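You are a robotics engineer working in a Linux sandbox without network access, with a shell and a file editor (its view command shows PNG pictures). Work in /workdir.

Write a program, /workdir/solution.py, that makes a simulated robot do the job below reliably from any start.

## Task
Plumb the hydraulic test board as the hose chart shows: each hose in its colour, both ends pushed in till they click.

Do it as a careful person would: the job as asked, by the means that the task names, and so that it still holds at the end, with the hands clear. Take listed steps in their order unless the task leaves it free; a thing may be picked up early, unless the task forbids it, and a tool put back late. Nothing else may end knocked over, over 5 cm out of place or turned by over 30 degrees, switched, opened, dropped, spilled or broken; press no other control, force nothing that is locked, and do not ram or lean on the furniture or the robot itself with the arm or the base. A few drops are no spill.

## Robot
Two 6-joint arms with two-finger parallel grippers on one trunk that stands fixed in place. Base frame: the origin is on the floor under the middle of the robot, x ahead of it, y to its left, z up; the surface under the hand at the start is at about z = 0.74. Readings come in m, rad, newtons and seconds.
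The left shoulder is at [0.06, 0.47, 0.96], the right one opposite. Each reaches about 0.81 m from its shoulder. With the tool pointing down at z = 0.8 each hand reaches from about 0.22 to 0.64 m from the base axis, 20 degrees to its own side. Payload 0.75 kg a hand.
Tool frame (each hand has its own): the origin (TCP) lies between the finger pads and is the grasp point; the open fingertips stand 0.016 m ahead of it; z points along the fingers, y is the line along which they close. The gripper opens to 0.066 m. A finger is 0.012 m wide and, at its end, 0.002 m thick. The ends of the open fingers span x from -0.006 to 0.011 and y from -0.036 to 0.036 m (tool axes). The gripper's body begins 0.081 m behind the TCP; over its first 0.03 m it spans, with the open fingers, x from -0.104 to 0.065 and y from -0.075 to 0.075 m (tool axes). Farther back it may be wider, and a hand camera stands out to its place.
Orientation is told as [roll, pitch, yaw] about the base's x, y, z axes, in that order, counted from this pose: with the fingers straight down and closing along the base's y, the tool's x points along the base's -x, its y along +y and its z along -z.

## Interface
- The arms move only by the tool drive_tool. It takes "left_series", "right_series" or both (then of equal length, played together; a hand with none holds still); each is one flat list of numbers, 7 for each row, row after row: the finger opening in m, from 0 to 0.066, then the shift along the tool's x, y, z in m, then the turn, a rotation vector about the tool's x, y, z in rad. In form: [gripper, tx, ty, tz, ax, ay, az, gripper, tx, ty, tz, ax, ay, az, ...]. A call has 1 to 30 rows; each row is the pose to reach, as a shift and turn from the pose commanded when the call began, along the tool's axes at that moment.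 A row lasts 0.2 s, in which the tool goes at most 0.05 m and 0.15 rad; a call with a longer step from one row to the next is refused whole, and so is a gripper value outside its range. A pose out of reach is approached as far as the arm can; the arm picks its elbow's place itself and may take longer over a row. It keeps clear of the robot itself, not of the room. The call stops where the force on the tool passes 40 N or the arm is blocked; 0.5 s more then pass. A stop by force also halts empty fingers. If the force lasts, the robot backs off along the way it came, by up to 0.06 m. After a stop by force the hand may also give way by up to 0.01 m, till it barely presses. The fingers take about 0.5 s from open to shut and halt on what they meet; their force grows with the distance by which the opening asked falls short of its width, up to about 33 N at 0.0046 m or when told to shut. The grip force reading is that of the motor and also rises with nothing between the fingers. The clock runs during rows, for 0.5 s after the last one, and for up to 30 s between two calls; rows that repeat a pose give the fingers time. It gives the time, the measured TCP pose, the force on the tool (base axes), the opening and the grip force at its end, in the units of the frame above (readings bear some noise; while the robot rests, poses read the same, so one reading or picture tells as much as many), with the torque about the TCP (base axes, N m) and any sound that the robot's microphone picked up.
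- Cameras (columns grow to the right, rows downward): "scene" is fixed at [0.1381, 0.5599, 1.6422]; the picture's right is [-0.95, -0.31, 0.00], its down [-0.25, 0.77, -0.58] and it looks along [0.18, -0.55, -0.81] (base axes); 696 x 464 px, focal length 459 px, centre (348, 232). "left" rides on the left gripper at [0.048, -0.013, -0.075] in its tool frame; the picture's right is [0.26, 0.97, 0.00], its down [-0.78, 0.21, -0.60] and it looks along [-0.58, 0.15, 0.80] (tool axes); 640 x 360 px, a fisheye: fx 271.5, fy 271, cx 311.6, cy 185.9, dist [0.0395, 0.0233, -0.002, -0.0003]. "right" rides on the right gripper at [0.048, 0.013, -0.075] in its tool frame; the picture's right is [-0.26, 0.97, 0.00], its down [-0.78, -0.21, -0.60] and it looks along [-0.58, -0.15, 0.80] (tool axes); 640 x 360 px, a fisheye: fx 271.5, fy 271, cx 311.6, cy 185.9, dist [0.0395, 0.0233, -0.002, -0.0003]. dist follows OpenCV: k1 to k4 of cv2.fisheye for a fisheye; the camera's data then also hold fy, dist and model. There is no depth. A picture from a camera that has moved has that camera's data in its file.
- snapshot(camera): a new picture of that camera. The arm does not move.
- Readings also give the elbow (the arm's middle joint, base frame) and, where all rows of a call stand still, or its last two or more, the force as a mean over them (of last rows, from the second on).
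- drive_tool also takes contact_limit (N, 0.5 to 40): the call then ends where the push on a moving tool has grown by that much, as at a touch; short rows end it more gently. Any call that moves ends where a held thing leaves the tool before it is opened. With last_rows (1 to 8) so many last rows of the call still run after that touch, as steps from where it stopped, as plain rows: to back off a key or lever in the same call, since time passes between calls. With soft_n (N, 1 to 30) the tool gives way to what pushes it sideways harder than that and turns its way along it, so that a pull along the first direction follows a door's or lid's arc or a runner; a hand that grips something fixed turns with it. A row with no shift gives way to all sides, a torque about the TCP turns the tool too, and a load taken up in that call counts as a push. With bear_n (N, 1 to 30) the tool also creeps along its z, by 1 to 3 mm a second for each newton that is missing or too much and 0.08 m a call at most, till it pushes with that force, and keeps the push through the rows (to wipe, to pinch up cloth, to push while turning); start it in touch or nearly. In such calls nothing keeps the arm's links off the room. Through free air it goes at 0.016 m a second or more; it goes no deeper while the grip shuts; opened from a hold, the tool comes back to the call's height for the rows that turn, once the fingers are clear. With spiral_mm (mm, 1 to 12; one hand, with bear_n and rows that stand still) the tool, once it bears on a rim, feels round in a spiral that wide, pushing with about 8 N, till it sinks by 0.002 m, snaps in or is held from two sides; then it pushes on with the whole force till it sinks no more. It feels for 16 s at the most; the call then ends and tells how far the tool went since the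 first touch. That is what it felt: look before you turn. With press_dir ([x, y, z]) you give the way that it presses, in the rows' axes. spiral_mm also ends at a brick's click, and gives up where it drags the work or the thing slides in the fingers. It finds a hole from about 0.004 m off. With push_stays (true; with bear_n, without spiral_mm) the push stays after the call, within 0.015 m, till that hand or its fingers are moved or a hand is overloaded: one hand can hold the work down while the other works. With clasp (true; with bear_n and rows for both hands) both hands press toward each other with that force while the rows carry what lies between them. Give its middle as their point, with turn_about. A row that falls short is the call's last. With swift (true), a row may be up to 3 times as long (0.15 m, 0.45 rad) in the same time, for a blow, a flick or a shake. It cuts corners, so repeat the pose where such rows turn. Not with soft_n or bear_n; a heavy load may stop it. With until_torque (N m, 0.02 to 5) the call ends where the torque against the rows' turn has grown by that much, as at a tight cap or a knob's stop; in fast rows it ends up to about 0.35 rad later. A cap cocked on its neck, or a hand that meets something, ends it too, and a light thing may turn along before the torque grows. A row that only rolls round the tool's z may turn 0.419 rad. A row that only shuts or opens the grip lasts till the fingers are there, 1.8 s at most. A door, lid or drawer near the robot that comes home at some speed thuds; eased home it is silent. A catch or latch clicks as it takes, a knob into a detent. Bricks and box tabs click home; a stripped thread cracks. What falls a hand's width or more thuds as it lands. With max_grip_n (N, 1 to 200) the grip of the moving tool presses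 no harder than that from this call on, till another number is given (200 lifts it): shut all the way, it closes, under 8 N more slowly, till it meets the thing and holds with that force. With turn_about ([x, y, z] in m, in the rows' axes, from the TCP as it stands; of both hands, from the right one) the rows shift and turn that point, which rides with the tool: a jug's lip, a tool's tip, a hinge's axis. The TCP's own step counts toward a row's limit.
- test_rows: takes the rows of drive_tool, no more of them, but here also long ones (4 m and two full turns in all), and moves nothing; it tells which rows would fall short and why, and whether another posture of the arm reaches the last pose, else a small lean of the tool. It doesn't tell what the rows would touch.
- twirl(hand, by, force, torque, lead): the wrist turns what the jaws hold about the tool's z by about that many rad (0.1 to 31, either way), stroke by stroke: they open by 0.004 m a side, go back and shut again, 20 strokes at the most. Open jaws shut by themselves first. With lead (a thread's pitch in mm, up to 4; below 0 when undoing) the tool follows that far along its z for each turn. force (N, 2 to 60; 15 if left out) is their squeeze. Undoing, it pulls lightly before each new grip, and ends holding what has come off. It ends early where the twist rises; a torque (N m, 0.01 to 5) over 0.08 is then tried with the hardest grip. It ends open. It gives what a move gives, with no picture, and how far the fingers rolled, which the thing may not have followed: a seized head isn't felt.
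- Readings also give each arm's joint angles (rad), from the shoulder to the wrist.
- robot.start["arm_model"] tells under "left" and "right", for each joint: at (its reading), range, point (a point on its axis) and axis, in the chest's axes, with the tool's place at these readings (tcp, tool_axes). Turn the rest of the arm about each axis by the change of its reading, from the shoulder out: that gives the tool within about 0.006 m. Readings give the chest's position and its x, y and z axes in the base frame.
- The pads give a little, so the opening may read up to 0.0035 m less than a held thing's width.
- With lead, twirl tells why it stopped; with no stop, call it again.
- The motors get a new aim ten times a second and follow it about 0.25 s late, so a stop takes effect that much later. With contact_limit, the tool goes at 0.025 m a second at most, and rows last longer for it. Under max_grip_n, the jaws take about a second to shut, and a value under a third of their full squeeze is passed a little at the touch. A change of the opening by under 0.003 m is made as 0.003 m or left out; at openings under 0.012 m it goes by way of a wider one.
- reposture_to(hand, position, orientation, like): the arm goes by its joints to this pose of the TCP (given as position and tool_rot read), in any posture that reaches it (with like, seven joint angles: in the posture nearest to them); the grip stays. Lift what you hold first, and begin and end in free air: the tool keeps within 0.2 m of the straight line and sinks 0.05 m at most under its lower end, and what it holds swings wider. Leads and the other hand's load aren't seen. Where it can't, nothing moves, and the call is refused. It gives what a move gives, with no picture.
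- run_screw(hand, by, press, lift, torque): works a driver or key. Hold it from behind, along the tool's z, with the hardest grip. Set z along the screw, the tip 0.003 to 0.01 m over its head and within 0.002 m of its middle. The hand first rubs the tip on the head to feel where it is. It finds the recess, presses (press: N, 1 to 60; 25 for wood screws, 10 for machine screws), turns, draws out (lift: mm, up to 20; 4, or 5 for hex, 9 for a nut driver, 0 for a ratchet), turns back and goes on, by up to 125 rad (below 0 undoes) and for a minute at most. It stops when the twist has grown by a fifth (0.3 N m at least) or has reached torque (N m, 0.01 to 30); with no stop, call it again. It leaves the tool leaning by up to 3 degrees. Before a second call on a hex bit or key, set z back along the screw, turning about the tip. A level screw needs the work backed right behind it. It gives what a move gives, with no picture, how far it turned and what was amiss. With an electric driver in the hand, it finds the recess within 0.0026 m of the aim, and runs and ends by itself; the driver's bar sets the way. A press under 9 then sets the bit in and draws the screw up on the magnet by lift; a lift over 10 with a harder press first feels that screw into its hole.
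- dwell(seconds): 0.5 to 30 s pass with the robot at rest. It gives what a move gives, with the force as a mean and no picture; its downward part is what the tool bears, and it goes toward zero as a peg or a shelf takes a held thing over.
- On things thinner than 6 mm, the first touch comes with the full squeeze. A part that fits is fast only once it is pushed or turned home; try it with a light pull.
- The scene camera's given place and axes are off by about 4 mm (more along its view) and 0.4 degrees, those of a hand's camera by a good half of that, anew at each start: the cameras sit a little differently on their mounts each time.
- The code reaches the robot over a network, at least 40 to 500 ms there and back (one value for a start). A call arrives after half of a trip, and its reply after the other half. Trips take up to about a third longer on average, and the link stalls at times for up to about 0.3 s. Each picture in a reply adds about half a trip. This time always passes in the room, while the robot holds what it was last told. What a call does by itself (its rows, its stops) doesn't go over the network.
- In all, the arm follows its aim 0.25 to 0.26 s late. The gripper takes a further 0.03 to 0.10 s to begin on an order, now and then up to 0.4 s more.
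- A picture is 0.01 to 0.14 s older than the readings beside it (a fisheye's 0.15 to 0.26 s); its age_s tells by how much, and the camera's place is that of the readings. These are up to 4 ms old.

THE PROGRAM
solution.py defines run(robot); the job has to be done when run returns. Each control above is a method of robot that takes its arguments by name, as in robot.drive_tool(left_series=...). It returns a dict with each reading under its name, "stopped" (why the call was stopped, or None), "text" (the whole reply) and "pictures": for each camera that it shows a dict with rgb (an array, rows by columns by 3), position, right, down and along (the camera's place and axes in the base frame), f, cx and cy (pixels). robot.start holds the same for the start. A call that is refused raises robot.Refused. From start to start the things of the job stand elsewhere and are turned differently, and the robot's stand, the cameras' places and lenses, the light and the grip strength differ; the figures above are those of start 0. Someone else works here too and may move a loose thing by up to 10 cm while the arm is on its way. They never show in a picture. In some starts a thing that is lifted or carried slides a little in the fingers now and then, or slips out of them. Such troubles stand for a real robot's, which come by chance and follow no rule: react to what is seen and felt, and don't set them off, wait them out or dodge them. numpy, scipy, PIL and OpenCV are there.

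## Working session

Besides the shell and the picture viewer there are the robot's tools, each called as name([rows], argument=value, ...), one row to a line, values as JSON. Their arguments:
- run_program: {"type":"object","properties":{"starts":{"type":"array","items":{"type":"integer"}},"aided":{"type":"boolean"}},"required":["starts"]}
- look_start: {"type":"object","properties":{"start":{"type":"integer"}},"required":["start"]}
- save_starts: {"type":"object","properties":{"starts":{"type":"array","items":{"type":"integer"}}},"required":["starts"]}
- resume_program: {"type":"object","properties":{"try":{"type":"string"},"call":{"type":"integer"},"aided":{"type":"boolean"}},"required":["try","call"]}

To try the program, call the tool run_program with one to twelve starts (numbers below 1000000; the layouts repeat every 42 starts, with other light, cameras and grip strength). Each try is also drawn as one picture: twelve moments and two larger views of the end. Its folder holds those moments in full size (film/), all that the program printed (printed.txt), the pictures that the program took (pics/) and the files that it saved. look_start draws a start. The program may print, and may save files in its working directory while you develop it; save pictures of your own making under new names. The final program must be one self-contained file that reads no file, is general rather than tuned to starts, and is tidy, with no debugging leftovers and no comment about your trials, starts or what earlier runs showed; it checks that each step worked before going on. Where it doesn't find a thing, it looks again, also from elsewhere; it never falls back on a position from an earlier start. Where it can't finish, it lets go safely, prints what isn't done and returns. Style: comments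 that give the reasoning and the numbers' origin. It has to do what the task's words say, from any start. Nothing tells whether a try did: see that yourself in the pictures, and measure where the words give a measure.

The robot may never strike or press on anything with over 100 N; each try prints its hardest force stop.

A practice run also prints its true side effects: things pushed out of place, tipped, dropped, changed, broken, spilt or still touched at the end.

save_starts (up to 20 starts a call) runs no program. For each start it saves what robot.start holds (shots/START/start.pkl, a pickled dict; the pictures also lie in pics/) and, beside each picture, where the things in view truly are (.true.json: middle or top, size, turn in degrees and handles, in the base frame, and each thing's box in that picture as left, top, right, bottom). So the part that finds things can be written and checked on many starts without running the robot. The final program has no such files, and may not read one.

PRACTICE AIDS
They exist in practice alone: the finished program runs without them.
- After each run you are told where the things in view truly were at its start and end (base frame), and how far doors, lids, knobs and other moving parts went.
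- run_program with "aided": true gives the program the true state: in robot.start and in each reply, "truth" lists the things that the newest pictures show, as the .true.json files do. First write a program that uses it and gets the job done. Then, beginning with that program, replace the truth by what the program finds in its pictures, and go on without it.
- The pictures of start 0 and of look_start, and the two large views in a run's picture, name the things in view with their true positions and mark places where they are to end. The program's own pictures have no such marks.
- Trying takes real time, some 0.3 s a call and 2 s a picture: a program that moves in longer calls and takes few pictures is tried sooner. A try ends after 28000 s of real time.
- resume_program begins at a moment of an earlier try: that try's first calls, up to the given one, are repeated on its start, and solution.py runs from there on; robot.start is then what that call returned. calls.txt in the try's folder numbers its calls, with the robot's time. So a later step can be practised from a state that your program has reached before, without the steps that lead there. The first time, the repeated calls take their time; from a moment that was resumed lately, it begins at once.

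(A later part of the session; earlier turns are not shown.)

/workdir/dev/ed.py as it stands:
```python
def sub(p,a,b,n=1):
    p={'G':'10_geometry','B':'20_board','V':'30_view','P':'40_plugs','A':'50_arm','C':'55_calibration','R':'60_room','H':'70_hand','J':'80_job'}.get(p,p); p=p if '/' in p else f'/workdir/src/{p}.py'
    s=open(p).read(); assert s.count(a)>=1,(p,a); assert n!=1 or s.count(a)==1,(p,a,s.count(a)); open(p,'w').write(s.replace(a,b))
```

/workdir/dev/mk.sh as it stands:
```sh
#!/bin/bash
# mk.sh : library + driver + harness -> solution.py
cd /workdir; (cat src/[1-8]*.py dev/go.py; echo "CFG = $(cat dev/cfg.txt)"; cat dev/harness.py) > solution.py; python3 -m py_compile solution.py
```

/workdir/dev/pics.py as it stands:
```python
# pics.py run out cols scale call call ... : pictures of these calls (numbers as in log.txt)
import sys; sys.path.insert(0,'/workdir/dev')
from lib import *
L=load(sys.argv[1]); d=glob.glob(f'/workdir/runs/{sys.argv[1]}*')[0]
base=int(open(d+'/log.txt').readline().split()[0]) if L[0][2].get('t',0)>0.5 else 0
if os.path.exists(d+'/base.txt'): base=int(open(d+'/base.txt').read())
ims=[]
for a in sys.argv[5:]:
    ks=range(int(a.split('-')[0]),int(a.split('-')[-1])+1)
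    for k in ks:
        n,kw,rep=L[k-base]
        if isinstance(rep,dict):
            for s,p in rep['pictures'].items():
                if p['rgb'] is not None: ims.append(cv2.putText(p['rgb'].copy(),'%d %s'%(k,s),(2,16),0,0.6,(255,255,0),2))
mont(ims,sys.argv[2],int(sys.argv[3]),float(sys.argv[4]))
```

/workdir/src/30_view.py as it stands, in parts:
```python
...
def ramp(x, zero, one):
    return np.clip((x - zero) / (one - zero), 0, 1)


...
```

```bash
cd /workdir/dev; python3 - <<'P'
from ed import sub
sub('H','ramp(y, 0.32, 0.36) * ramp(x, 0.05, -0.03))','ramp(y, 0.32, 0.36) * ramp(x, 0.07, -0.01))')
P
cd /workdir; bash dev/mk.sh
```

```text
(no output)
```

run_program(starts=[11,12], aided=true)

```text
start 11: the program ran to its end; ended at 1212 s after 614 calls; force stops 0; side effects: none; picture: runs/039_start11/film.png
truly, at the start (base frame, m): red hose middle [0.405, 0.179, 0.743]; red hose end middle [0.259, 0.181, 0.746], turned -90.0 degrees; red hose end middle [0.552, 0.18, 0.746], turned -90.0 degrees; blue hose middle [0.462, -0.332, 0.743]; blue hose end middle [0.315, -0.336, 0.746], turned -88.0 degrees; blue hose end middle [0.608, -0.324, 0.746], turned -88.0 degrees; yellow hose middle [0.41, 0.222, 0.743]; yellow hose end middle [0.264, 0.222, 0.746], turned -91.0 degrees; yellow hose end middle [0.556, 0.218, 0.746], turned -91.0 degrees; yellow hose middle [0.401, -0.363, 0.743]; yellow hose end middle [0.255, -0.37, 0.746], turned -88.0 degrees; yellow hose end middle [0.547, -0.36, 0.746], turned -88.0 degrees; green hose middle [0.471, 0.283, 0.743]; green hose end middle [0.325, 0.274, 0.746], turned -86.0 degrees; green hose end middle [0.616, 0.296, 0.746], turned -86.0 degrees; green hose middle [0.409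, -0.248, 0.743]
truly, at the end (base frame, m): red hose middle [0.349, 0.06, 0.816]; red hose end middle [0.3, 0.097, 0.789], turned -154.0 degrees; red hose end middle [0.41, 0.094, 0.789], turned -113.0 degrees; blue hose middle [0.389, 0.043, 0.841]; blue hose end middle [0.3, 0.059, 0.789], turned -144.0 degrees; blue hose end middle [0.48, 0.069, 0.789], turned -20.0 degrees; yellow hose middle [0.38, -0.026, 0.851]; yellow hose end middle [0.3, -0.017, 0.789], turned -142.0 degrees; yellow hose end middle [0.455, 0.0, 0.789], turned 14.0 degrees; yellow hose middle [0.337, -0.027, 0.835]; yellow hose end middle [0.3, 0.021, 0.789], turned -145.0 degrees; yellow hose end middle [0.385, -0.001, 0.789], turned -62.0 degrees; green hose middle [0.348, -0.08, 0.862]; green hose end middle [0.3, -0.055, 0.789], turned -145.0 degrees; green hose end middle [0.385, -0.081, 0.789], turned -3.0 degrees; green hose middle [0.392, -0.083, 0.846]
All hoses are in, and each end has clicked.

start 12: the program ran to its end; ended at 1248 s after 614 calls; force stops 0; side effects: none; picture: runs/039_start12/film.png
truly, at the start (base frame, m): red hose middle [0.39, 0.17, 0.743]; red hose end middle [0.244, 0.174, 0.746], turned -91.0 degrees; red hose end middle [0.537, 0.17, 0.746], turned -91.0 degrees; blue hose middle [0.49, -0.319, 0.743]; blue hose end middle [0.344, -0.333, 0.746], turned -83.0 degrees; blue hose end middle [0.635, -0.301, 0.746], turned -84.0 degrees; yellow hose middle [0.469, 0.222, 0.743]; yellow hose end middle [0.323, 0.208, 0.746], turned -84.0 degrees; yellow hose end middle [0.614, 0.235, 0.746], turned -81.0 degrees; yellow hose middle [0.419, -0.371, 0.743]; yellow hose end middle [0.273, -0.386, 0.746], turned -85.0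 degrees; yellow hose end middle [0.564, -0.359, 0.746], turned -85.0 degrees; green hose middle [0.407, 0.246, 0.743]; green hose end middle [0.262, 0.246, 0.746], turned -94.0 degrees; green hose end middle [0.552, 0.266, 0.746], turned -79.0 degrees; green hose middle [0.394, -0.238, 0.743]
truly, at the end (base frame, m): red hose middle [0.349, 0.057, 0.826]; red hose end middle [0.3, 0.097, 0.789], turned -150.0 degrees; red hose end middle [0.41, 0.094, 0.789], turned -113.0 degrees; blue hose middle [0.389, 0.044, 0.843]; blue hose end middle [0.3, 0.059, 0.789], turned -139.0 degrees; blue hose end middle [0.48, 0.069, 0.789], turned -20.0 degrees; yellow hose middle [0.384, -0.025, 0.852]; yellow hose end middle [0.3, -0.017, 0.789], turned -143.0 degrees; yellow hose end middle [0.455, -0.001, 0.789], turned 54.0 degrees; yellow hose middle [0.342, -0.011, 0.86]; yellow hose end middle [0.3, 0.021, 0.789], turned -139.0 degrees; yellow hose end middle [0.385, -0.001, 0.789], turned -11.0 degrees; green hose middle [0.356, -0.063, 0.86]; green hose end middle [0.3, -0.055, 0.789], turned -143.0 degrees; green hose end middle [0.385, -0.081, 0.789], turned 53.0 degrees; green hose middle [0.375, -0.068, 0.85]
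All hoses are in, and each end has clicked.
```

```bash
cd /workdir; bash dev/brief.sh 039_start11 | cut -c1-330; bash dev/brief.sh 039_start12 | cut -c1-330
```

```text
 <18 left [ 0.8 -0.3  1.1 -1.5 -0.7 -0.1  0.8 -1.7 -1.1 -0.1 -0.   0.   0.4 -0.1  2.1] [ 0.2986 -0.0356  0.0053] [1> <35 right [ 0.4 -0.2 -0.2  0.3 -1.2 -1.1  0.3  0.4  0.7  0.1 -0.2 -0.  -0.4 -0.2 -2.4] [ 0.301  -0.0341  0.01  ] [> <36 [0.23 0.11 0.24 0.28 0.19 0.32 0.41 0.3  0.2  0.21 0.21 0.29 0.15 0.22]>
42 91s passes [('yellow', 'right'), ('blue', 'right'), ('white', 'left')]:
42 91s give yellow right: pick[dip1 s0.76 th69.6 b21.2 n2.1 w12.1] laid
62 127s receive yellow left: pick[dip0 s0.68 th86.9 b23.5 n2.2 w12.1] laid
83 171s give white left: pick[dip1 s0.83 th70.1 b23.3 n1.5 w12.1] laid
101 207s receive white right: cl? pick[dip8 s0.58 th87.3 b22.8 n2.6 w12.1] laid
121 255s give blue right: pick[dip1 s0.74 th90.8 b24.8 n2.9 w12.1] laid
139 290s receive blue left: pick[dip1 s0.69 th89.5 b22.8 n2.3 w11.8] laid
164 340s passes []:
164 340s plug green 3 : pick[dip-0 s0.80 th52.4 b23.7 n-0.5 w12.1] az-85 t(1.5,6.4,0.4) t(1.2,0.3,-2.3) SNAP push(-9.7)
188 380s plug green stick base @3: ? LOOSE pick[dip1 s0.68 th110.5 b23.5 n-3.2 w10.9] laid
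210 425s plug green stick base @3: pick[dip17 s0.78 th53.0 b25.4 n-0.4 w11.8] az-95 t(1.8,7.3,0.1) t(-0.1,0.0,-3.7) SNAP push(-10.1)
231 468s plug yellow 2 : pick[dip-1 s0.76 th52.4 b25.1 n-0.0 w12.1] az-85 t(1.5,4.8,0.4) t(1.1,0.0,-2.4) SNAP push(-9.9)
257 516s plug yellow boom rod @2: ? pick[dip28 s0.64 th51.9 b22.3 n5.0 w11.8] az-75 slide3.0 t(0.8,6.5,-0.2) t(0.7,0.6,-3.9) push(-6.4) SNAP rock(-10.7)
284 571s plug yellow 1 : pick[dip5 s0.71 th52.4 b23.4 n0.1 w12.1] az-85 t(2.7,5.7,1.0) t(1.0,0.1,-1.5) SNAP push(-9.9)
310 617s plug yellow boom base @1: ? pick[dip9 s0.81 th52.3 b23.1 n2.8 w10.9] az-95 t(1.4,5.7,0.0) t(0.9,0.3,-3.8) SNAP push(-9.8)
338 674s plug blue T : pick[dip3 s0.81 th52.5 b24.3 n0.0 w12.1] az-85 t(1.5,5.1,0.0) t(0.7,0.4,-2.5) SNAP push(-9.6)
364 720s plug blue tank @T: ? pick[dip15 s0.75 th52.2 b24.4 n4.7 w12.1] az-80 t(0.8,6.6,-0.5) t(1.0,0.6,-4.3) SNAP push(-9.9)
390 773s plug red P : pick[dip1 s0.81 th56.8 b22.8 n0.9 w12.1] az-95 t(1.9,7.5,0.8) t(1.5,0.4,-1.3) SNAP push(-9.3)
418 825s plug red pump @P: ? pick[dip-1 s0.83 th71.1 b23.7 n-0.2 w10.9] az-85 t(0.8,6.7,-0.5) t(0.7,0.3,-4.0) SNAP push(-9.2)
446 885s plug green 4 : pick[dip0 s0.78 th51.2 b20.8 n0.5 w12.1] az75 t(2.2,-4.8,0.1) t(1.9,-0.4,-1.3) SNAP push(-9.5)
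472 932s plug green stick rod @4: ? pick[dip24 s0.74 th54.2 b24.5 n3.6 w12.1] az85 t(0.0,-8.2,-0.3) t(-0.5,-0.5,-4.3) SNAP push(-9.2)
499 990s plug white 5 : pick[dip2 s0.82 th52.1 b21.7 n-0.1 w12.1] az80 t(1.2,-6.8,-0.4) t(1.4,-0.3,-3.0) SNAP push(-9.5)
525 1038s plug white bucket base @5: ? pick[dip15 s0.79 th52.0 b24.7 n2.2 w12.1] az65 t(1.7,-5.7,0.2) t(0.2,-0.5,-2.3) SNAP push(-9.7)
550 1086s plug white 6 : pick[dip11 s0.83 th52.3 b22.5 n3.6 w12.1] az80 t(1.8,-6.8,-0.3) t(0.4,-0.2,-2.9) SNAP push(-9.4)
576 1135s plug white bucket rod @6: ? pick[dip3 s0.81 th56.9 b24.7 n2.3 w12.1] az85 t(0.7,-7.5,-0.1) t(0.4,-0.6,-3.7) SNAP push(-9.1)
604 1192s inspect left:
609 1202s inspect right: <614 END> <614 real 2200 cpu 61>
 <18 left [-0.2 -0.2  0.2  1.9  0.9 -0.5  3.2  0.2 -1.8  0.2 -0.1 -0.   0.2 -0.5 -0.4] [ 0.3005 -0.0326  0.0057] [0> <35 right [ 0.3 -0.1  0.1  0.4 -1.8 -1.8  0.9  2.2 -4.5  0.3 -0.1 -0.  -0.1  1.1 -1.2] [ 0.3023 -0.0323  0.0095] [> <36 [0.15 0.1  0.21 0.19 0.28 0.13 0.16 0.24 0.12 0.12 0.15 0.15 0.06 0.11]>
42 91s passes [('yellow', 'right'), ('blue', 'right'), ('white', 'left')]:
42 91s give yellow right: pick[dip0 s0.77 th90.0 b24.4 n3.3 w12.2] laid
60 130s receive yellow left: pick[dip-0 s0.66 th90.2 b23.0 n3.8 w12.2] laid
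79 171s give white left: pick[dip2 s0.84 th90.2 b24.2 n3.8 w12.2] laid
97 206s receive white right: pick[dip6 s0.65 th85.1 b23.2 n3.8 w12.2] laid
118 256s give blue right: pick[dip1 s0.75 th90.1 b25.3 n3.4 w12.2] laid
136 291s receive blue left: pick[dip-3 s0.67 th90.8 b22.8 n2.4 w12.2] laid
161 341s passes []:
161 341s plug green 3 : pick[dip-1 s0.77 th52.7 b24.0 n0.2 w12.2] az-85 t(1.9,6.2,0.6) t(0.4,0.7,-3.0) SNAP push(-9.8)
185 382s plug green stick base @3: ? <195 TROUBLE 8.8774 3> LOOSE MOVED pick[dip-0 s0.58 th-70.0 b57.0 n2.9 w2.5] laid
211 446s plug green stick base @3: pick[dip26 s0.59 th52.8 b26.7 n-0.1 w11.2] az-95 t(1.2,6.7,-0.2) t(2.0,0.2,-4.4) SNAP push(-9.8)
234 492s plug yellow 2 : pick[dip-1 s0.82 th51.9 b24.0 n1.1 w12.2] az-80 t(2.2,6.0,0.0) t(0.3,0.4,-4.2) SNAP push(-10.2)
260 540s plug yellow boom rod @2: ? pick[dip29 s0.72 th52.3 b25.1 n4.3 w11.9] az-75 t(1.6,6.1,0.6) t(0.6,0.4,-2.9) SNAP push(-10.1)
286 590s plug yellow 1 : pick[dip5 s0.69 th52.0 b22.3 n0.8 w12.2] az-80 t(2.3,5.4,0.1) t(0.9,0.2,-2.7) SNAP push(-9.8)
314 639s plug yellow boom base @1: ? <323 crowded 1> pick[dip19 s0.72 th53.3 b24.1 n4.7 w10.8] az-100 t(-0.6,6.8,-0.9) t(1.1,0.2,-2.9) SNAP push(-9.4)
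340 693s plug blue T : pick[dip5 s0.78 th52.2 b24.5 n1.7 w12.2] az-80 t(1.3,6.0,-0.4) t(0.9,-0.0,-3.1) SNAP push(-9.5)
366 740s plug blue tank @T: ? pick[dip13 s0.75 th53.3 b24.6 n4.7 w12.2] az-80 t(1.1,7.8,-0.9) t(0.8,0.1,-4.4) SNAP push(-9.7)
392 794s plug red P : pick[dip1 s0.78 th52.0 b23.8 n0.7 w12.2] az-90 t(2.1,6.7,-0.1) t(1.1,-0.1,-2.9) SNAP push(-10.2)
418 843s plug red pump @P: ? pick[dip-1 s0.79 th62.5 b22.9 n0.5 w10.8] az-85 t(1.5,5.8,-0.1) t(-0.0,0.2,-3.5) SNAP push(-9.8)
446 902s plug green 4 : pick[dip-2 s0.74 th57.8 b23.9 n0.5 w12.2] az90 t(0.8,-5.3,0.1) t(1.2,-0.1,-0.5) t(-1.4,-0.8,-1.1) t(0.7,-2.5,-0.3) t(-0.5,0.0,-2.5) SNAP push(-10.2)
473 960s plug green stick rod @4: ? pick[dip14 s0.79 th52.7 b22.9 n5.4 w12.2] az85 t(1.6,-6.7,-0.6) t(0.3,-0.2,-4.6) SNAP push(-9.6)
499 1020s plug white 5 : pick[dip2 s0.81 th52.4 b23.7 n-0.6 w12.2] az80 t(0.3,-6.0,-0.4) t(0.5,-0.2,-3.3) SNAP push(-9.9)
525 1068s plug white bucket base @5: ? pick[dip19 s0.80 th52.1 b23.2 n4.8 w11.5] az65 t(-0.0,-6.5,-0.3) t(-0.6,-0.1,-3.8) SNAP push(-9.9)
550 1118s plug white 6 : pick[dip11 s0.83 th51.9 b24.0 n2.1 w12.2] az85 t(1.2,-6.9,-0.5) t(1.1,-0.5,-4.0) SNAP push(-9.4)
576 1166s plug white bucket rod @6: ? pick[dip2 s0.84 th69.7 b24.8 n-0.1 w10.4] az85 t(0.7,-5.8,-0.1) t(-0.1,-0.3,-4.6) SNAP push(-10.0)
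604 1227s inspect left:
609 1238s inspect right: <614 END> <614 real 2257 cpu 59>
```

View /workdir/runs/039_start11/film.png

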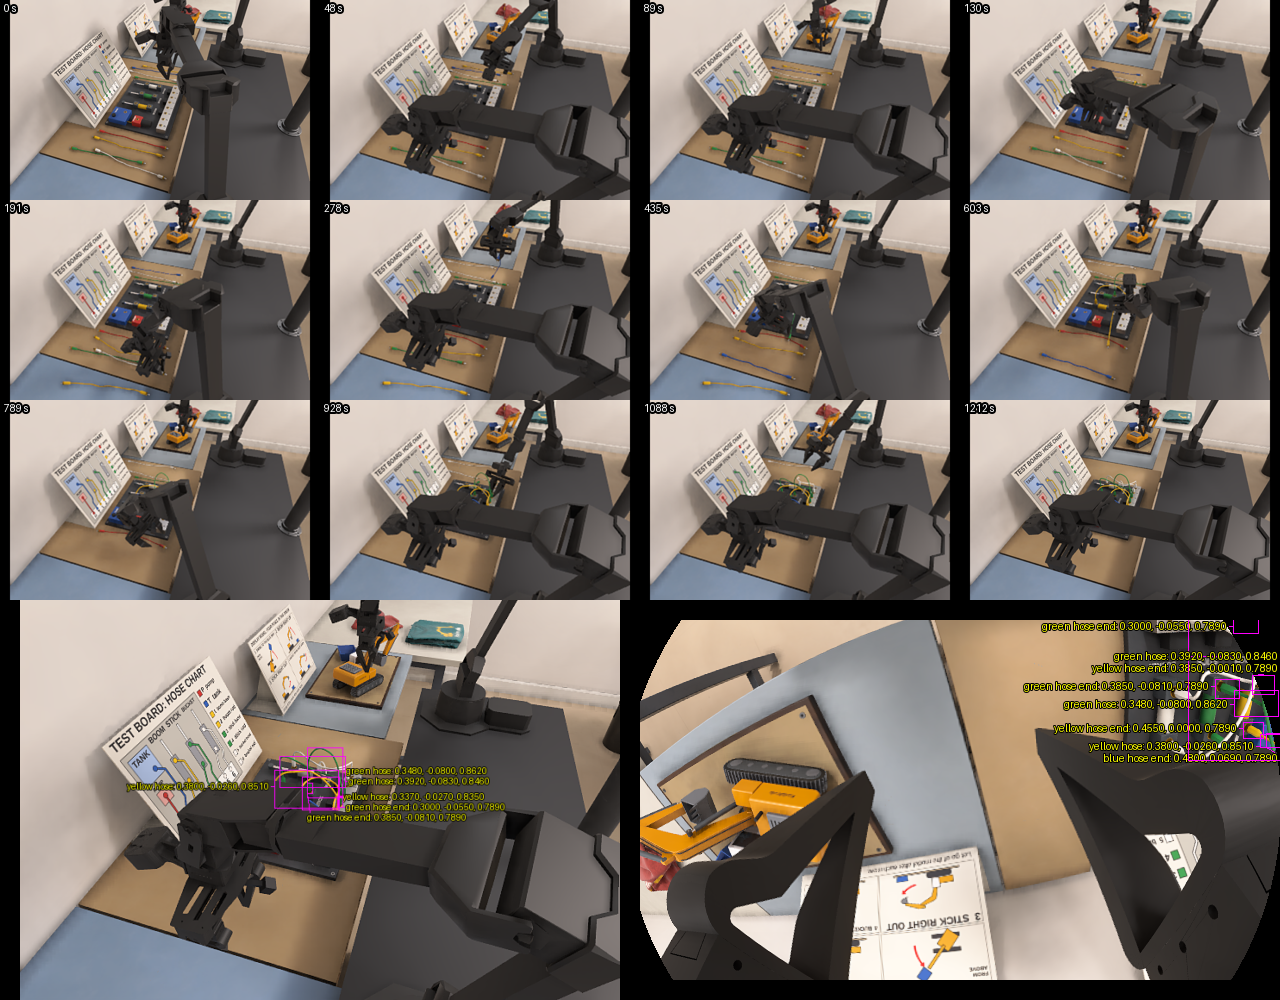

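View /workdir/runs/039_start12/film.png

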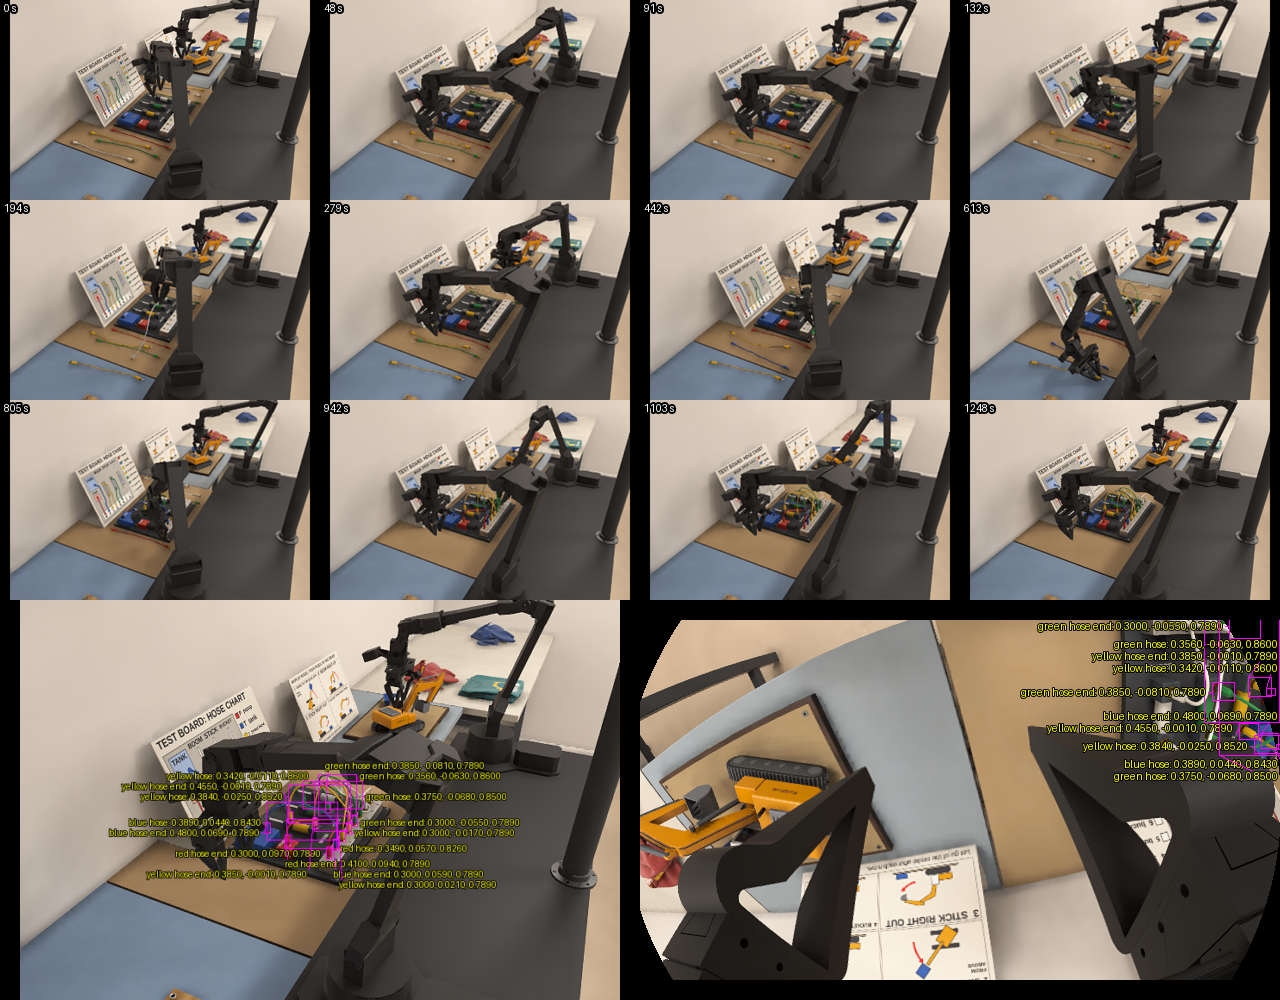

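```bash
cd /workdir; sed -n '/plug green 3/,/plug yellow 2/p' runs/039_start11/log.txt | cut -c1-260; sed -n '/plug green 3/,/plug yellow 2/p' runs/039_start12/log.txt | cut -c1-260; cd dev; python3 pics.py 039_start12 /workdir/v/a.png 3 0.8 185-212
```

```text
164 340s == plug green 3 anchor None
166 343s  near ends green ['mid [0.3226 0.276  0.7462] az -175 dip 1 s 0.76']
170 349s   close look mid [0.3227 0.2763 0.7439] az -175 dip -0 s 0.81 [true [ 2.3 -2.3  2.1] dip 0]
172 352s   above mid [0.3227 0.2762 0.7439] az -176 dip 0 s 0.81 now 0.80 firm [52. 24.  0.  0.  0.] 0.0240 [-0.43  0.74  1.71 -0.32  1.31 -0.33]
175 356s   picked mid [0.3227 0.2762 0.744 ] az -176 dip -0 s 0.80 [true [ 2.3 -2.2  2. ] dip 0] miss [-0.2  0.2 -0.7] theta 52.4 back 23.7 n -0.5 y 0.7 w 0.0121
176 358s   landing [0.329 0.115 0.746]
177 361s   dangle mid [0.2055 0.1358 0.9668] az -176 dip 20 s 1.00 [-0.99  0.15  1.68 -0.27  1.47 -1.02]
177 361s   port 3 az -85 [-1.    0.67  1.8   1.14 -0.42 -0.79]
182 369s   hold: slide 0.0 score 0.50 w 0.0121 [true [-0.7  0.4  0. ] dip 89]
182 369s   rings 3 [-0.3 -0.2  0.5]
183 373s   tap    tip 1.5 6.4 0.4 [-2.1  2.6 18. ]
184 376s   tap    tip 1.2 0.3 -2.3 [-1.8  1.7 11.8]
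185 377s HEARD snap
185 377s   push   tip 1.8 0.1 -9.7 [-2.3  3.9 25.8]
188 380s   ck
188 380s == plug green stick base anchor 3
193 393s  loose end? ['mid [0.3334 0.1172 0.7562] az 106 dip 3 s 0.70[true [ 0.6 -1.2  1.8] dip 0]']
197 402s   close look mid [0.3333 0.1176 0.7559] az 107 dip 1 s 0.74 [true [ 0.7 -1.6  2.1] dip 0]
200 411s   above mid [0.3334 0.1174 0.7565] az 107 dip 1 s 0.73 now 0.69 LOOSE [110.  24.  15.   0.   0.] 0.0170 [-0.73  0.58  1.87 -0.74  0.63  1.09]
205 418s   picked mid [0.3336 0.1173 0.7568] az 107 dip 1 s 0.68 [true [ 0.4 -1.3  1.2] dip 0] miss [-2.5  0.5 -3.4] theta 110.5 back 23.5 n -3.2 y -0.2 w 0.0109
210 425s   laid mid [0.3356 0.154  0.7461] az 81 dip -0 s 1.00 [-0.71  0.52  1.99 -0.63  0.53  1.56]
210 425s   ck
210 425s == plug green stick base anchor 3
214 435s   close look mid [0.3331 0.1565 0.7512] az 97 dip 19 s 0.76 [true [ 0.9 -1.5  0.8] dip 18]
216 442s   above mid [0.3331 0.1565 0.7512] az 97 dip 18 s 0.76 now 0.76 firm [52. 24.  0.  0.  2.] 0.0240 [-0.94  0.75  1.5   0.17  1.19  0.42]
219 446s   picked mid [0.333  0.1564 0.7511] az 97 dip 17 s 0.78 [true [ 1.  -1.4  0.9] dip 18] miss [-0.   0.7 -2.5] theta 53.0 back 25.4 n -0.4 y 0.3 w 0.0118
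220 447s   port stick base az -95 [-0.84  0.88  1.33  1.82 -0.65 -1.31]
225 456s   hold: slide 0.0 score 0.43 w 0.0118 [true [-1.4 -1.4 -0.4] dip 89]
225 456s   rings 3 [-0.3 -0.3  0. ]
226 460s   tap    tip 1.8 7.3 0.1 [ 7.  -7.  12.1]
227 463s   tap    tip -0.1 0.0 -3.7 [ 1.2 -1.3 12.2]
228 464s HEARD snap
228 464s   push   tip 0.6 0.4 -10.1 [-1.4  2.8 25.7]
231 468s   ck
231 468s == plug yellow 2 anchor None
161 341s == plug green 3 anchor None
163 344s  near ends green ['mid [0.2608 0.2485 0.7461] az 176 dip 0 s 0.73']
167 350s   close look mid [0.261  0.2493 0.7453] az 176 dip -0 s 0.77 [true [ 1.  -3.3  0.7] dip 0]
169 354s   above mid [0.261  0.2493 0.7453] az 176 dip -1 s 0.78 now 0.79 firm [52. 24.  0.  0.  0.] 0.0240 [-0.6   0.68  1.84 -0.33  1.24 -0.31]
172 358s   picked mid [0.261  0.2493 0.7453] az 176 dip -1 s 0.77 [true [ 1.  -3.3  0.7] dip 0] miss [-0.   0.3 -0.5] theta 52.7 back 24.0 n 0.2 y 0.6 w 0.0122
173 359s   landing [0.33  0.116 0.746]
174 363s   dangle mid [0.2073 0.1558 0.9672] az 175 dip 20 s 1.00 [-0.97  0.12  1.71 -0.24  1.5  -0.86]
174 363s   port 3 az -85 [-1.    0.66  1.81  1.14 -0.42 -0.79]
179 371s   hold: slide 0.5 score 0.53 w 0.0122 [true [-2.7 -2.9  0. ] dip 89]
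179 371s   rings 3 [ 0.2  0.2 -0.4]
180 374s   tap    tip 1.9 6.2 0.6 [-0.9  4.7 17.6]
181 377s   tap    tip 0.4 0.7 -3.0 [ 3.8 -6.6  8.8]
182 379s HEARD snap
182 379s   push   tip 0.1 0.4 -9.8 [-3.8  3.8 24.6]
185 382s   ck
185 382s == plug green stick base anchor 3
190 394s  loose end? ['mid [0.3343 0.1108 0.7552] az 109 dip 2 s 0.72[true [-1.3 -3.8  2.8] dip 0]', 'mid [ 0.2521 -0.2348  0.7457] az -172 dip -7 s 0.60[true [-4.1 -3.2  0.3] dip 0]']
195 409s   close look mid [0.3342 0.1109 0.7574] az 109 dip -0 s 0.71 [true [-1.2 -3.9  0.6] dip 0]
195 409s TROUBLE 8.8774 3
199 422s   above mid [0.3343 0.111  0.7573] az 109 dip -1 s 0.63 now 0.41 LOOSE [ 70.  55. -15.   1.   2.] 0.0170 [-1.07  0.95  1.09 -2.84 -1.43  0.03]
204 429s   picked mid [0.3344 0.1109 0.7573] az 108 dip -0 s 0.58 [true [-1.4 -3.9  0.7] dip 0] miss [ 1.2  2.3 -5.6] theta -70.0 back 57.0 n 2.9 y -0.7 w 0.0025
211 446s   laid mid [0.2357 0.1478 0.7461] az 109 dip -0 s 1.00 [-1.    0.72  1.47 -0.16  1.36 -2.79]
211 446s   ck
211 446s == plug green stick base anchor 3
215 456s   close look mid [0.2335 0.1345 0.7504] az 122 dip 28 s 0.63 [true [-0.5 -2.5 -0.4] dip 27]
217 463s   above mid [0.2339 0.1349 0.7494] az 122 dip 27 s 0.58 now 0.64 firm [52. 24. 15.  0.  4.] 0.0240 [-0.98  0.59  1.81 -0.25  0.95  0.34]
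222 470s   picked mid [0.234  0.1349 0.7492] az 122 dip 26 s 0.59 [true [-1.  -2.9  0.8] dip 27] miss [-1.8 -0.4 -4.9] theta 52.8 back 26.7 n -0.1 y -2.4 w 0.0112
223 471s   port stick base az -95 [-0.83  0.87  1.34  1.84 -0.65 -1.32]
228 481s   hold: slide -1.0 score 0.48 w 0.0108 [true [-2.  -3.8  0.2] dip 87]
228 481s   rings 3 [ 0.3 -0.   0.1]
229 484s   tap    tip 1.2 6.7 -0.2 [-7.4  7.6 16.9]
230 487s   tap    tip 2.0 0.2 -4.4 [-5.1  4.7 12.1]
231 489s HEARD snap
231 489s   push   tip 1.9 0.3 -9.8 [ 5.4 -3.6 24.8]
234 492s   ck
234 492s == plug yellow 2 anchor None
```

View /workdir/v/a.png

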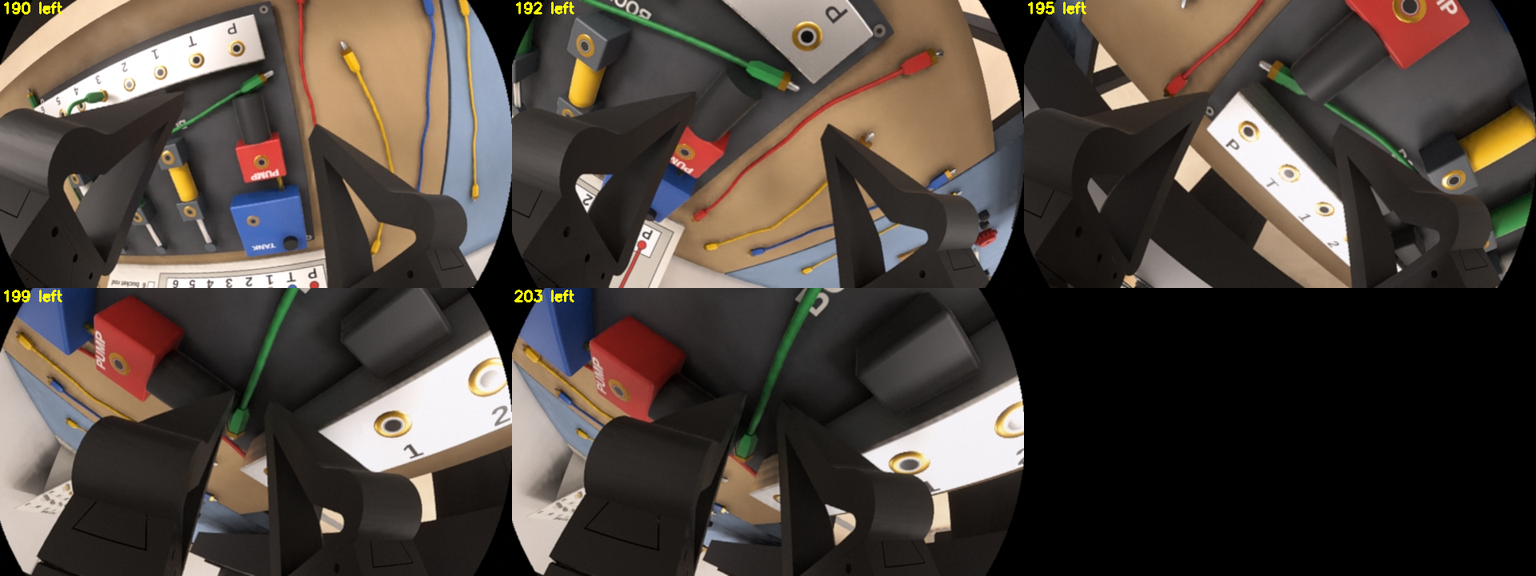

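```bash
cd /workdir/dev; cat m9.py; python3 m9.py 033 2>&1 | cut -c1-200 | head -120
```

```text
import re,glob,sys,numpy as np
np.set_printoptions(precision=3,suppress=True,linewidth=200)
rows=[]
for d in sorted(glob.glob('/workdir/runs/0[3-9]*')):
    if int(d.split('/')[-1][:3])<int(sys.argv[1]): continue
    try: T=open(d+'/log.txt').read()
    except: continue
    m=re.search(r'right \[.*?\] \[(.*?)\]',T)
    if not m or 'DEVDROP' in T: continue
    B=np.array(m.group(1).split(),float)
    blocks=re.split(r'\n\d+ \d+s == ',T)
    for a,b in zip(blocks,blocks[1:]):
        if a.startswith('plug') and 'anchor None' in a.split('\n')[0] and 'HEARD snap' in a and b.startswith('plug'):
            f=lambda s:np.array(s.split(),float)
            land=f(re.search(r'landing \[(.*?)\]',a).group(1)); az=int(re.search(r' port .* az (\S+)',a).group(1))
            dg=re.search(r'dangle mid \[(.*?)\] az (\S+) dip (\S+)',a)
            c=re.search(r'close look mid \[(.*?)\] az (\S+) dip (\S+) s (\S+)',b)
            name=a.split()[2]; out=1 if name in 'PT123' else -1
            p=f(c.group(1)); 
            print(d[-11:],name,'B',B[:2],'az %4d'%az,'land',(land-[B[0],B[1],0])[:2]*[1,out],'err',((p-land)*[1,out,1]),'paz %4d dip %3d s %s'%(int(c.group(2))*out,int(c.group(3)),c.group(4)),'dangle',((f(dg.group(1))-land)*[1,out,1])[:2],dg.group(2),dg.group(3),'LOOSE' if 'LOOSE' in b else '')
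            if float(c.group(4))>0.55: rows.append([abs(az)>50,'PT123456'.index(name),*((p-land)*[1,out,1])[:2]])
r=np.array(rows)
for s in (0,1):
    k=r[:,0]==s; print('side' if s else 'front',k.sum(),r[k,2:].mean(0),r[k,2:].std(0))
    for n in range(8):
        kk=k&(r[:,1]==n)
        if kk.any(): print('   ','PT123456'[n],kk.sum(),r[kk,2:].mean(0),r[kk,2:].std(0))
/033_start6 3 B [ 0.352 -0.032] az  -25 land [0.046 0.176] err [0.017 0.006 0.008] paz   89 dip  35 s 0.63 dangle [-0.096 -0.014] -172 20 
/033_start6 2 B [ 0.352 -0.032] az  -20 land [0.031 0.217] err [ 0.03  -0.001  0.002] paz  112 dip  19 s 0.71 dangle [-0.097  0.006] 176 20 
/033_start6 1 B [ 0.352 -0.032] az  -15 land [0.017 0.256] err [-0.041 -0.036  0.002] paz  134 dip  16 s 0.73 dangle [-0.096  0.014] 172 21 LOOSE
/033_start6 T B [ 0.352 -0.032] az  -15 land [0.017 0.294] err [ 0.061 -0.026 -0.001] paz  103 dip   2 s 0.70 dangle [-0.098 -0.003] -177 20 
/033_start6 P B [ 0.352 -0.032] az  -15 land [0.016 0.332] err [ 0.066 -0.034 -0.   ] paz  101 dip   0 s 0.78 dangle [-0.099 -0.003] -177 20 LOOSE
/033_start6 4 B [ 0.352 -0.032] az   15 land [0.024 0.256] err [ 0.045 -0.04   0.001] paz  119 dip  15 s 0.71 dangle [-0.095  0.026] -166 20 
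/033_start6 5 B [ 0.352 -0.032] az   15 land [0.052 0.288] err [ 0.049 -0.053  0.   ] paz  101 dip   4 s 0.74 dangle [-0.097  0.016] -172 20 
/033_start6 6 B [ 0.352 -0.032] az    5 land [0.025 0.331] err [ 0.066 -0.036 -0.001] paz  103 dip   1 s 0.82 dangle [-0.097 -0.004] 176 20 
/033_start7 3 B [ 0.345 -0.04 ] az  -25 land [0.05  0.175] err [0.005 0.007 0.006] paz   92 dip  36 s 0.63 dangle [-0.096  0.022] 167 20 
/033_start7 2 B [ 0.345 -0.04 ] az  -15 land [0.023 0.218] err [ 0.045 -0.023  0.004] paz  114 dip  25 s 0.63 dangle [-0.097  0.02 ] 169 20 
/033_start7 1 B [ 0.345 -0.04 ] az  -15 land [0.023 0.256] err [ 0.003 -0.254  0.033] paz  -32 dip  57 s 0.49 dangle [-0.099 -0.004] -177 20 
/033_start7 T B [ 0.345 -0.04 ] az  -15 land [0.023 0.294] err [ 0.051 -0.02   0.001] paz  102 dip   9 s 0.72 dangle [-0.09  -0.038] -157 20 
/033_start7 P B [ 0.345 -0.04 ] az  -15 land [0.024 0.332] err [ 0.022 -0.044 -0.002] paz  119 dip  -1 s 0.76 dangle [-0.099  0.012] 173 21 LOOSE
/033_start7 4 B [ 0.345 -0.04 ] az   20 land [0.032 0.254] err [ 0.041 -0.045 -0.001] paz  117 dip  11 s 0.72 dangle [-0.097  0.019] -170 20 
/033_start7 5 B [ 0.345 -0.04 ] az   15 land [0.018 0.294] err [ 0.029 -0.056 -0.001] paz  124 dip   6 s 0.78 dangle [-0.097  0.018] -170 20 
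/033_start7 6 B [ 0.345 -0.04 ] az   15 land [0.018 0.332] err [ 0.004 -0.085 -0.002] paz   90 dip   6 s 0.71 dangle [-0.1    0.001] 179 20 LOOSE
034_start10 3 B [0.306 0.071] az  -75 land [0.028 0.149] err [-0.006  0.022  0.01 ] paz  108 dip   1 s 0.74 dangle [-0.119 -0.   ] -166 20 
034_start10 2 B [0.306 0.071] az  -30 land [0.038 0.185] err [0.004 0.016 0.005] paz  125 dip  23 s 0.64 dangle [-0.121  0.048] 172 21 
034_start17 3 B [ 0.403 -0.036] az  -20 land [0.029 0.148] err [-0.003  0.036  0.006] paz  103 dip  36 s 0.62 dangle [-0.118  0.063] 166 20 
034_start17 2 B [ 0.403 -0.036] az  -25 land [0.04  0.184] err [-0.002  0.015  0.006] paz  105 dip  33 s 0.66 dangle [-0.119  0.017] -175 20 
034_start17 1 B [ 0.403 -0.036] az  -20 land [0.029 0.225] err [ 0.016  0.055 -0.001] paz   82 dip  -2 s 0.72 dangle [-0.083  0.123] 133 21 LOOSE
034_start17 T B [ 0.403 -0.036] az  -15 land [0.017 0.265] err [-0.002  0.014 -0.001] paz  122 dip  -2 s 0.74 dangle [-0.124  0.023] -176 20 
034_start17 P B [ 0.403 -0.036] az  -15 land [0.017 0.302] err [ 0.007 -0.014 -0.001] paz  126 dip  -1 s 0.77 dangle [-0.125  0.039] 176 21 
034_start17 4 B [ 0.403 -0.036] az   15 land [0.018 0.227] err [ 0.005 -0.014  0.001] paz  142 dip   9 s 0.67 dangle [-0.123  0.043] -174 21 
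034_start17 5 B [ 0.403 -0.036] az   15 land [0.018 0.265] err [ 0.018 -0.006 -0.001] paz  123 dip   3 s 0.82 dangle [-0.098  0.107] -142 21 
034_start17 6 B [ 0.403 -0.036] az   15 land [0.018 0.303] err [ 0.015 -0.058  0.001] paz  133 dip  14 s 0.76 dangle [0.12  0.075] -22 20 
035_start16 3 B [ 0.345 -0.087] az  -20 land [0.029 0.149] err [0.007 0.04  0.005] paz  104 dip  33 s 0.66 dangle [-0.123  0.031] 179 20 
035_start16 2 B [ 0.345 -0.087] az  -25 land [0.041 0.185] err [0.009 0.025 0.004] paz  108 dip  30 s 0.69 dangle [-0.119  0.052] 170 20 
035_start16 1 B [ 0.345 -0.087] az  -15 land [0.017 0.227] err [0.038 0.023 0.001] paz  112 dip  10 s 0.76 dangle [-0.115 -0.019] -157 20 
035_start16 T B [ 0.345 -0.087] az  -15 land [0.017 0.265] err [ 0.043  0.005 -0.001] paz  107 dip  -1 s 0.77 dangle [-0.125  0.03 ] 180 20 
035_start16 P B [ 0.345 -0.087] az  -15 land [0.017 0.303] err [-0.001 -0.006 -0.001] paz  126 dip   1 s 0.80 dangle [-0.126  0.04 ] 176 20 
035_start16 4 B [ 0.345 -0.087] az   15 land [0.019 0.226] err [0.012 0.039 0.005] paz  104 dip  15 s 0.73 dangle [-0.126  0.03 ] -180 20 
035_start16 5 B [ 0.345 -0.087] az   15 land [0.019 0.264] err [ 0.109 -0.073  0.003] paz   97 dip  25 s 0.69 dangle [-0.123  0.052] -170 20 
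035_start16 6 B [ 0.345 -0.087] az   15 land [0.02  0.302] err [0.049 0.034 0.   ] paz  101 dip  11 s 0.75 dangle [-0.005  0.156] -92 20 
036_start14 3 B [0.347 0.066] az  -20 land [0.028 0.149] err [0.017 0.04  0.004] paz  103 dip  28 s 0.65 dangle [-0.123  0.052] 170 20 
036_start14 2 B [0.347 0.066] az   -5 land [-0.02   0.188] err [ 0.129 -0.158  0.052] paz -106 dip  67 s 0.39 dangle [-0.132  0.034] 179 20 
036_start14 2 B [0.347 0.066] az   -5 land [-0.02   0.188] err [0.01  0.072 0.002] paz   91 dip  13 s 0.70 dangle [-0.083  0.132] 127 20 
036_start14 1 B [0.347 0.066] az  -15 land [0.083 0.205] err [0.022 0.031 0.001] paz   98 dip  15 s 0.72 dangle [-0.113  0.044] 172 20 
036_start14 T B [0.347 0.066] az  -10 land [0.003 0.265] err [ 0.038  0.002 -0.001] paz  115 dip   1 s 0.79 dangle [-0.125  0.028] -179 20 
036_start14 P B [0.347 0.066] az  -10 land [0.015 0.302] err [ 0.025 -0.017 -0.001] paz  120 dip   2 s 0.76 dangle [-0.124  0.018] -174 21 
036_start14 4 B [0.347 0.066] az   15 land [0.02  0.226] err [ 0.024 -0.009 -0.   ] paz  128 dip  11 s 0.75 dangle [-0.12  0.06] -167 20 
036_start14 5 B [0.347 0.066] az   15 land [0.02  0.264] err [ 0.023 -0.014 -0.001] paz  119 dip   2 s 0.81 dangle [-0.119  0.068] -164 21 
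036_start14 6 B [0.347 0.066] az   15 land [0.02  0.302] err [ 0.042 -0.002 -0.001] paz  108 dip   1 s 0.80 dangle [-0.124  0.032] -180 20 
/036_start9 3 B [0.298 0.012] az  -85 land [0.031 0.148] err [ 0.007 -0.028  0.011] paz  110 dip   1 s 0.69 dangle [-0.123  0.043] 175 20 LOOSE
/036_start9 2 B [0.298 0.012] az  -85 land [0.043 0.184] err [0.015 0.007 0.004] paz   96 dip  28 s 0.68 dangle [-0.119  0.029] -180 21 
/036_start9 1 B [0.298 0.012] az  -85 land [0.02  0.226] err [-0.042 -0.012  0.004] paz  111 dip  28 s 0.70 dangle [-0.123  0.033] 179 20 
/036_start9 T B [0.298 0.012] az  -85 land [0.02  0.264] err [ 0.028 -0.042 -0.001] paz   90 dip   5 s 0.74 dangle [-0.123  0.034] 179 20 
/036_start9 P B [0.298 0.012] az  -85 land [0.02  0.302] err [ 0.003 -0.04  -0.001] paz  101 dip   0 s 0.79 dangle [-0.124  0.027] -178 21 
/036_start9 4 B [0.298 0.012] az  115 land [0.016 0.226] err [-0.001 -0.02   0.001] paz   92 dip  19 s 0.70 dangle [-0.12   0.062] -166 21 
/036_start9 5 B [0.298 0.012] az   85 land [0.015 0.264] err [ 0.035 -0.05   0.001] paz  102 dip  10 s 0.80 dangle [-0.124  0.026] 177 21 
/036_start9 6 B [0.298 0.012] az   90 land [0.015 0.302] err [ 0.005 -0.037  0.003] paz   78 dip  11 s 0.72 dangle [-0.118  0.067] -162 21 
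038_start11 3 B [ 0.301 -0.034] az  -90 land [0.028 0.149] err [-0.003  0.018  0.012] paz  112 dip   8 s 0.79 dangle [-0.121  0.052] 170 20 
038_start11 2 B [ 0.301 -0.034] az  -85 land [0.039 0.184] err [-0.006 -0.051  0.013] paz  112 dip  -1 s 0.68 dangle [-0.12   0.041] 175 20 LOOSE
038_start11 1 B [ 0.301 -0.034] az  -85 land [0.015 0.226] err [ 0.018 -0.067  0.011] paz  101 dip   4 s 0.76 dangle [-0.121  0.029] -179 21 LOOSE
038_start11 T B [ 0.301 -0.034] az  -85 land [0.015 0.264] err [ 0.013 -0.046 -0.001] paz   88 dip   6 s 0.77 dangle [-0.125  0.039] 176 20 
038_start11 P B [ 0.301 -0.034] az  -95 land [0.014 0.302] err [ 0.006 -0.033 -0.001] paz   96 dip   0 s 0.79 dangle [-0.122  0.057] 168 20 
038_start11 4 B [ 0.301 -0.034] az   75 land [0.076 0.209] err [ 0.023 -0.014  0.003] paz  103 dip  25 s 0.66 dangle [-0.112  0.054] -167 20 
038_start11 5 B [ 0.301 -0.034] az   80 land [0.02  0.264] err [ 0.02  -0.033  0.003] paz   98 dip   8 s 0.73 dangle [-0.124  0.032] -180 21 
038_start11 6 B [ 0.301 -0.034] az   85 land [0.021 0.302] err [ 0.031 -0.038 -0.   ] paz  103 dip   3 s 0.79 dangle [-0.12  -0.005] 163 20 
038_start15 3 B [0.3   0.013] az  -80 land [0.031 0.148] err [0.019 0.033 0.008] paz   97 dip  37 s 0.64 dangle [-0.12   0.061] 167 20 
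038_start15 2 B [0.3   0.013] az  -80 land [0.043 0.184] err [0.018 0.018 0.005] paz   94 dip  31 s 0.68 dangle [-0.118  0.001] -166 20 
038_start15 1 B [0.3   0.013] az  -80 land [0.032 0.224] err [ 0.033 -0.005  0.003] paz  113 dip  20 s 0.73 dangle [-0.124  0.03 ] 180 20 
038_start15 T B [0.3   0.013] az  -80 land [0.02  0.264] err [-0.007 -0.03  -0.   ] paz  106 dip   3 s 0.76 dangle [-0.124  0.028] 180 20 
038_start15 P B [0.3   0.013] az  -85 land [0.021 0.302] err [ 0.01  -0.046 -0.001] paz   95 dip   3 s 0.82 dangle [-0.126  0.038] 177 21 
038_start15 4 B [0.3   0.013] az   80 land [0.016 0.226] err [ 0.016 -0.016  0.001] paz  114 dip   8 s 0.61 dangle [-0.121  0.002] 166 20 
038_start15 5 B [0.3   0.013] az   80 land [0.015 0.264] err [ 0.032 -0.032 -0.001] paz  103 dip   5 s 0.66 dangle [-0.124  0.026] 177 20 
038_start15 6 B [0.3   0.013] az   90 land [0.015 0.302] err [ 0.029 -0.051 -0.002] paz   91 dip   2 s 0.70 dangle [-0.127  0.021] 175 20 
039_start11 3 B [ 0.301 -0.034] az  -85 land [0.028 0.149] err [0.004 0.003 0.01 ] paz  107 dip   1 s 0.74 dangle [-0.124  0.021] -176 20 LOOSE
039_start11 2 B [ 0.301 -0.034] az  -85 land [0.039 0.184] err [0.017 0.007 0.004] paz   97 dip  28 s 0.68 dangle [-0.12  0.03] 179 20 
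039_start11 1 B [ 0.301 -0.034] az  -85 land [0.027 0.225] err [ 0.002 -0.015  0.002] paz  100 dip   9 s 0.77 dangle [-0.123  0.023] -176 20 
039_start11 T B [ 0.301 -0.034] az  -85 land [0.015 0.264] err [ 0.029 -0.026  0.001] paz  113 dip  16 s 0.66 dangle [-0.125  0.042] 175 20 
039_start11 P B [ 0.301 -0.034] az  -95 land [0.015 0.302] err [ 0.005 -0.046 -0.   ] paz   92 dip   1 s 0.80 dangle [-0.123  0.056] 169 21 
039_start11 4 B [ 0.301 -0.034] az   75 land [0.087 0.203] err [ 0.027 -0.012  0.004] paz   94 dip  27 s 0.69 dangle [-0.111  0.042] -173 20 
039_start11 5 B [ 0.301 -0.034] az   80 land [0.02  0.264] err [ 0.017 -0.072  0.003] paz  118 dip  15 s 0.74 dangle [-0.125  0.028] 178 20 
039_start11 6 B [ 0.301 -0.034] az   80 land [0.021 0.302] err [ 0.032 -0.048 -0.   ] paz   92 dip   3 s 0.77 dangle [-0.125  0.029] 179 21 
039_start12 3 B [ 0.302 -0.032] az  -85 land [0.028 0.148] err [ 0.004 -0.005  0.011] paz  109 dip   0 s 0.71 dangle [-0.123  0.04 ] 175 20 LOOSE
039_start12 2 B [ 0.302 -0.032] az  -80 land [0.04  0.184] err [0.018 0.009 0.005] paz   96 dip  30 s 0.66 dangle [-0.116 -0.015] -159 20 
039_start12 1 B [ 0.302 -0.032] az  -80 land [0.016 0.226] err [ 0.012 -0.021  0.003] paz  131 dip  21 s 0.69 dangle [-0.125  0.029] -179 20 
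039_start12 T B [ 0.302 -0.032] az  -80 land [0.016 0.264] err [ 0.037 -0.029  0.002] paz  113 dip  17 s 0.69 dangle [-0.125  0.021] -176 20 
039_start12 P B [ 0.302 -0.032] az  -90 land [0.015 0.302] err [ 0.004 -0.046  0.001] paz   92 dip   0 s 0.80 dangle [-0.124  0.05 ] 171 21 
039_start12 4 B [ 0.302 -0.032] az   90 land [0.02  0.226] err [ 0.015 -0.026  0.001] paz  113 dip  16 s 0.71 dangle [-0.121  0.054] -169 20 
039_start12 5 B [ 0.302 -0.032] az   80 land [0.021 0.264] err [-0.053 -0.019  0.003] paz  107 dip  20 s 0.75 dangle [-0.126  0.044] -173 20 
039_start12 6 B [ 0.302 -0.032] az   85 land [0.021 0.302] err [ 0.028 -0.036 -0.001] paz   98 dip   1 s 0.81 dangle [-0.125  0.031] 180 20 
front 40 [ 0.025 -0.006] [0.026 0.036]
    P 5 [ 0.024 -0.023] [0.023 0.014]
    T 5 [ 0.038 -0.005] [0.022 0.015]
    1 4 [0.009 0.018] [0.03  0.033]
    2 6 [0.016 0.017] [0.016 0.029]
    3 5 [0.009 0.026] [0.008 0.016]
    4 5 [ 0.025 -0.014] [0.016 0.03 ]
    5 5 [ 0.045 -0.041] [0.034 0.026]
    6 5 [ 0.035 -0.029] [0.023 0.042]
side 41 [ 0.012 -0.024] [0.018 0.024]
    P 5 [ 0.006 -0.042] [0.002 0.005]
    T 5 [ 0.02  -0.035] [0.016 0.008]
    1 5 [ 0.005 -0.024] [0.025 0.022]
    2 5 [ 0.013 -0.002] [0.009 0.025]
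    3 6 [0.004 0.007] [0.008 0.02 ]
    4 5 [ 0.016 -0.018] [0.01  0.005]
    5 5 [ 0.01  -0.041] [0.032 0.018]
    6 5 [ 0.025 -0.042] [0.01  0.006]
```

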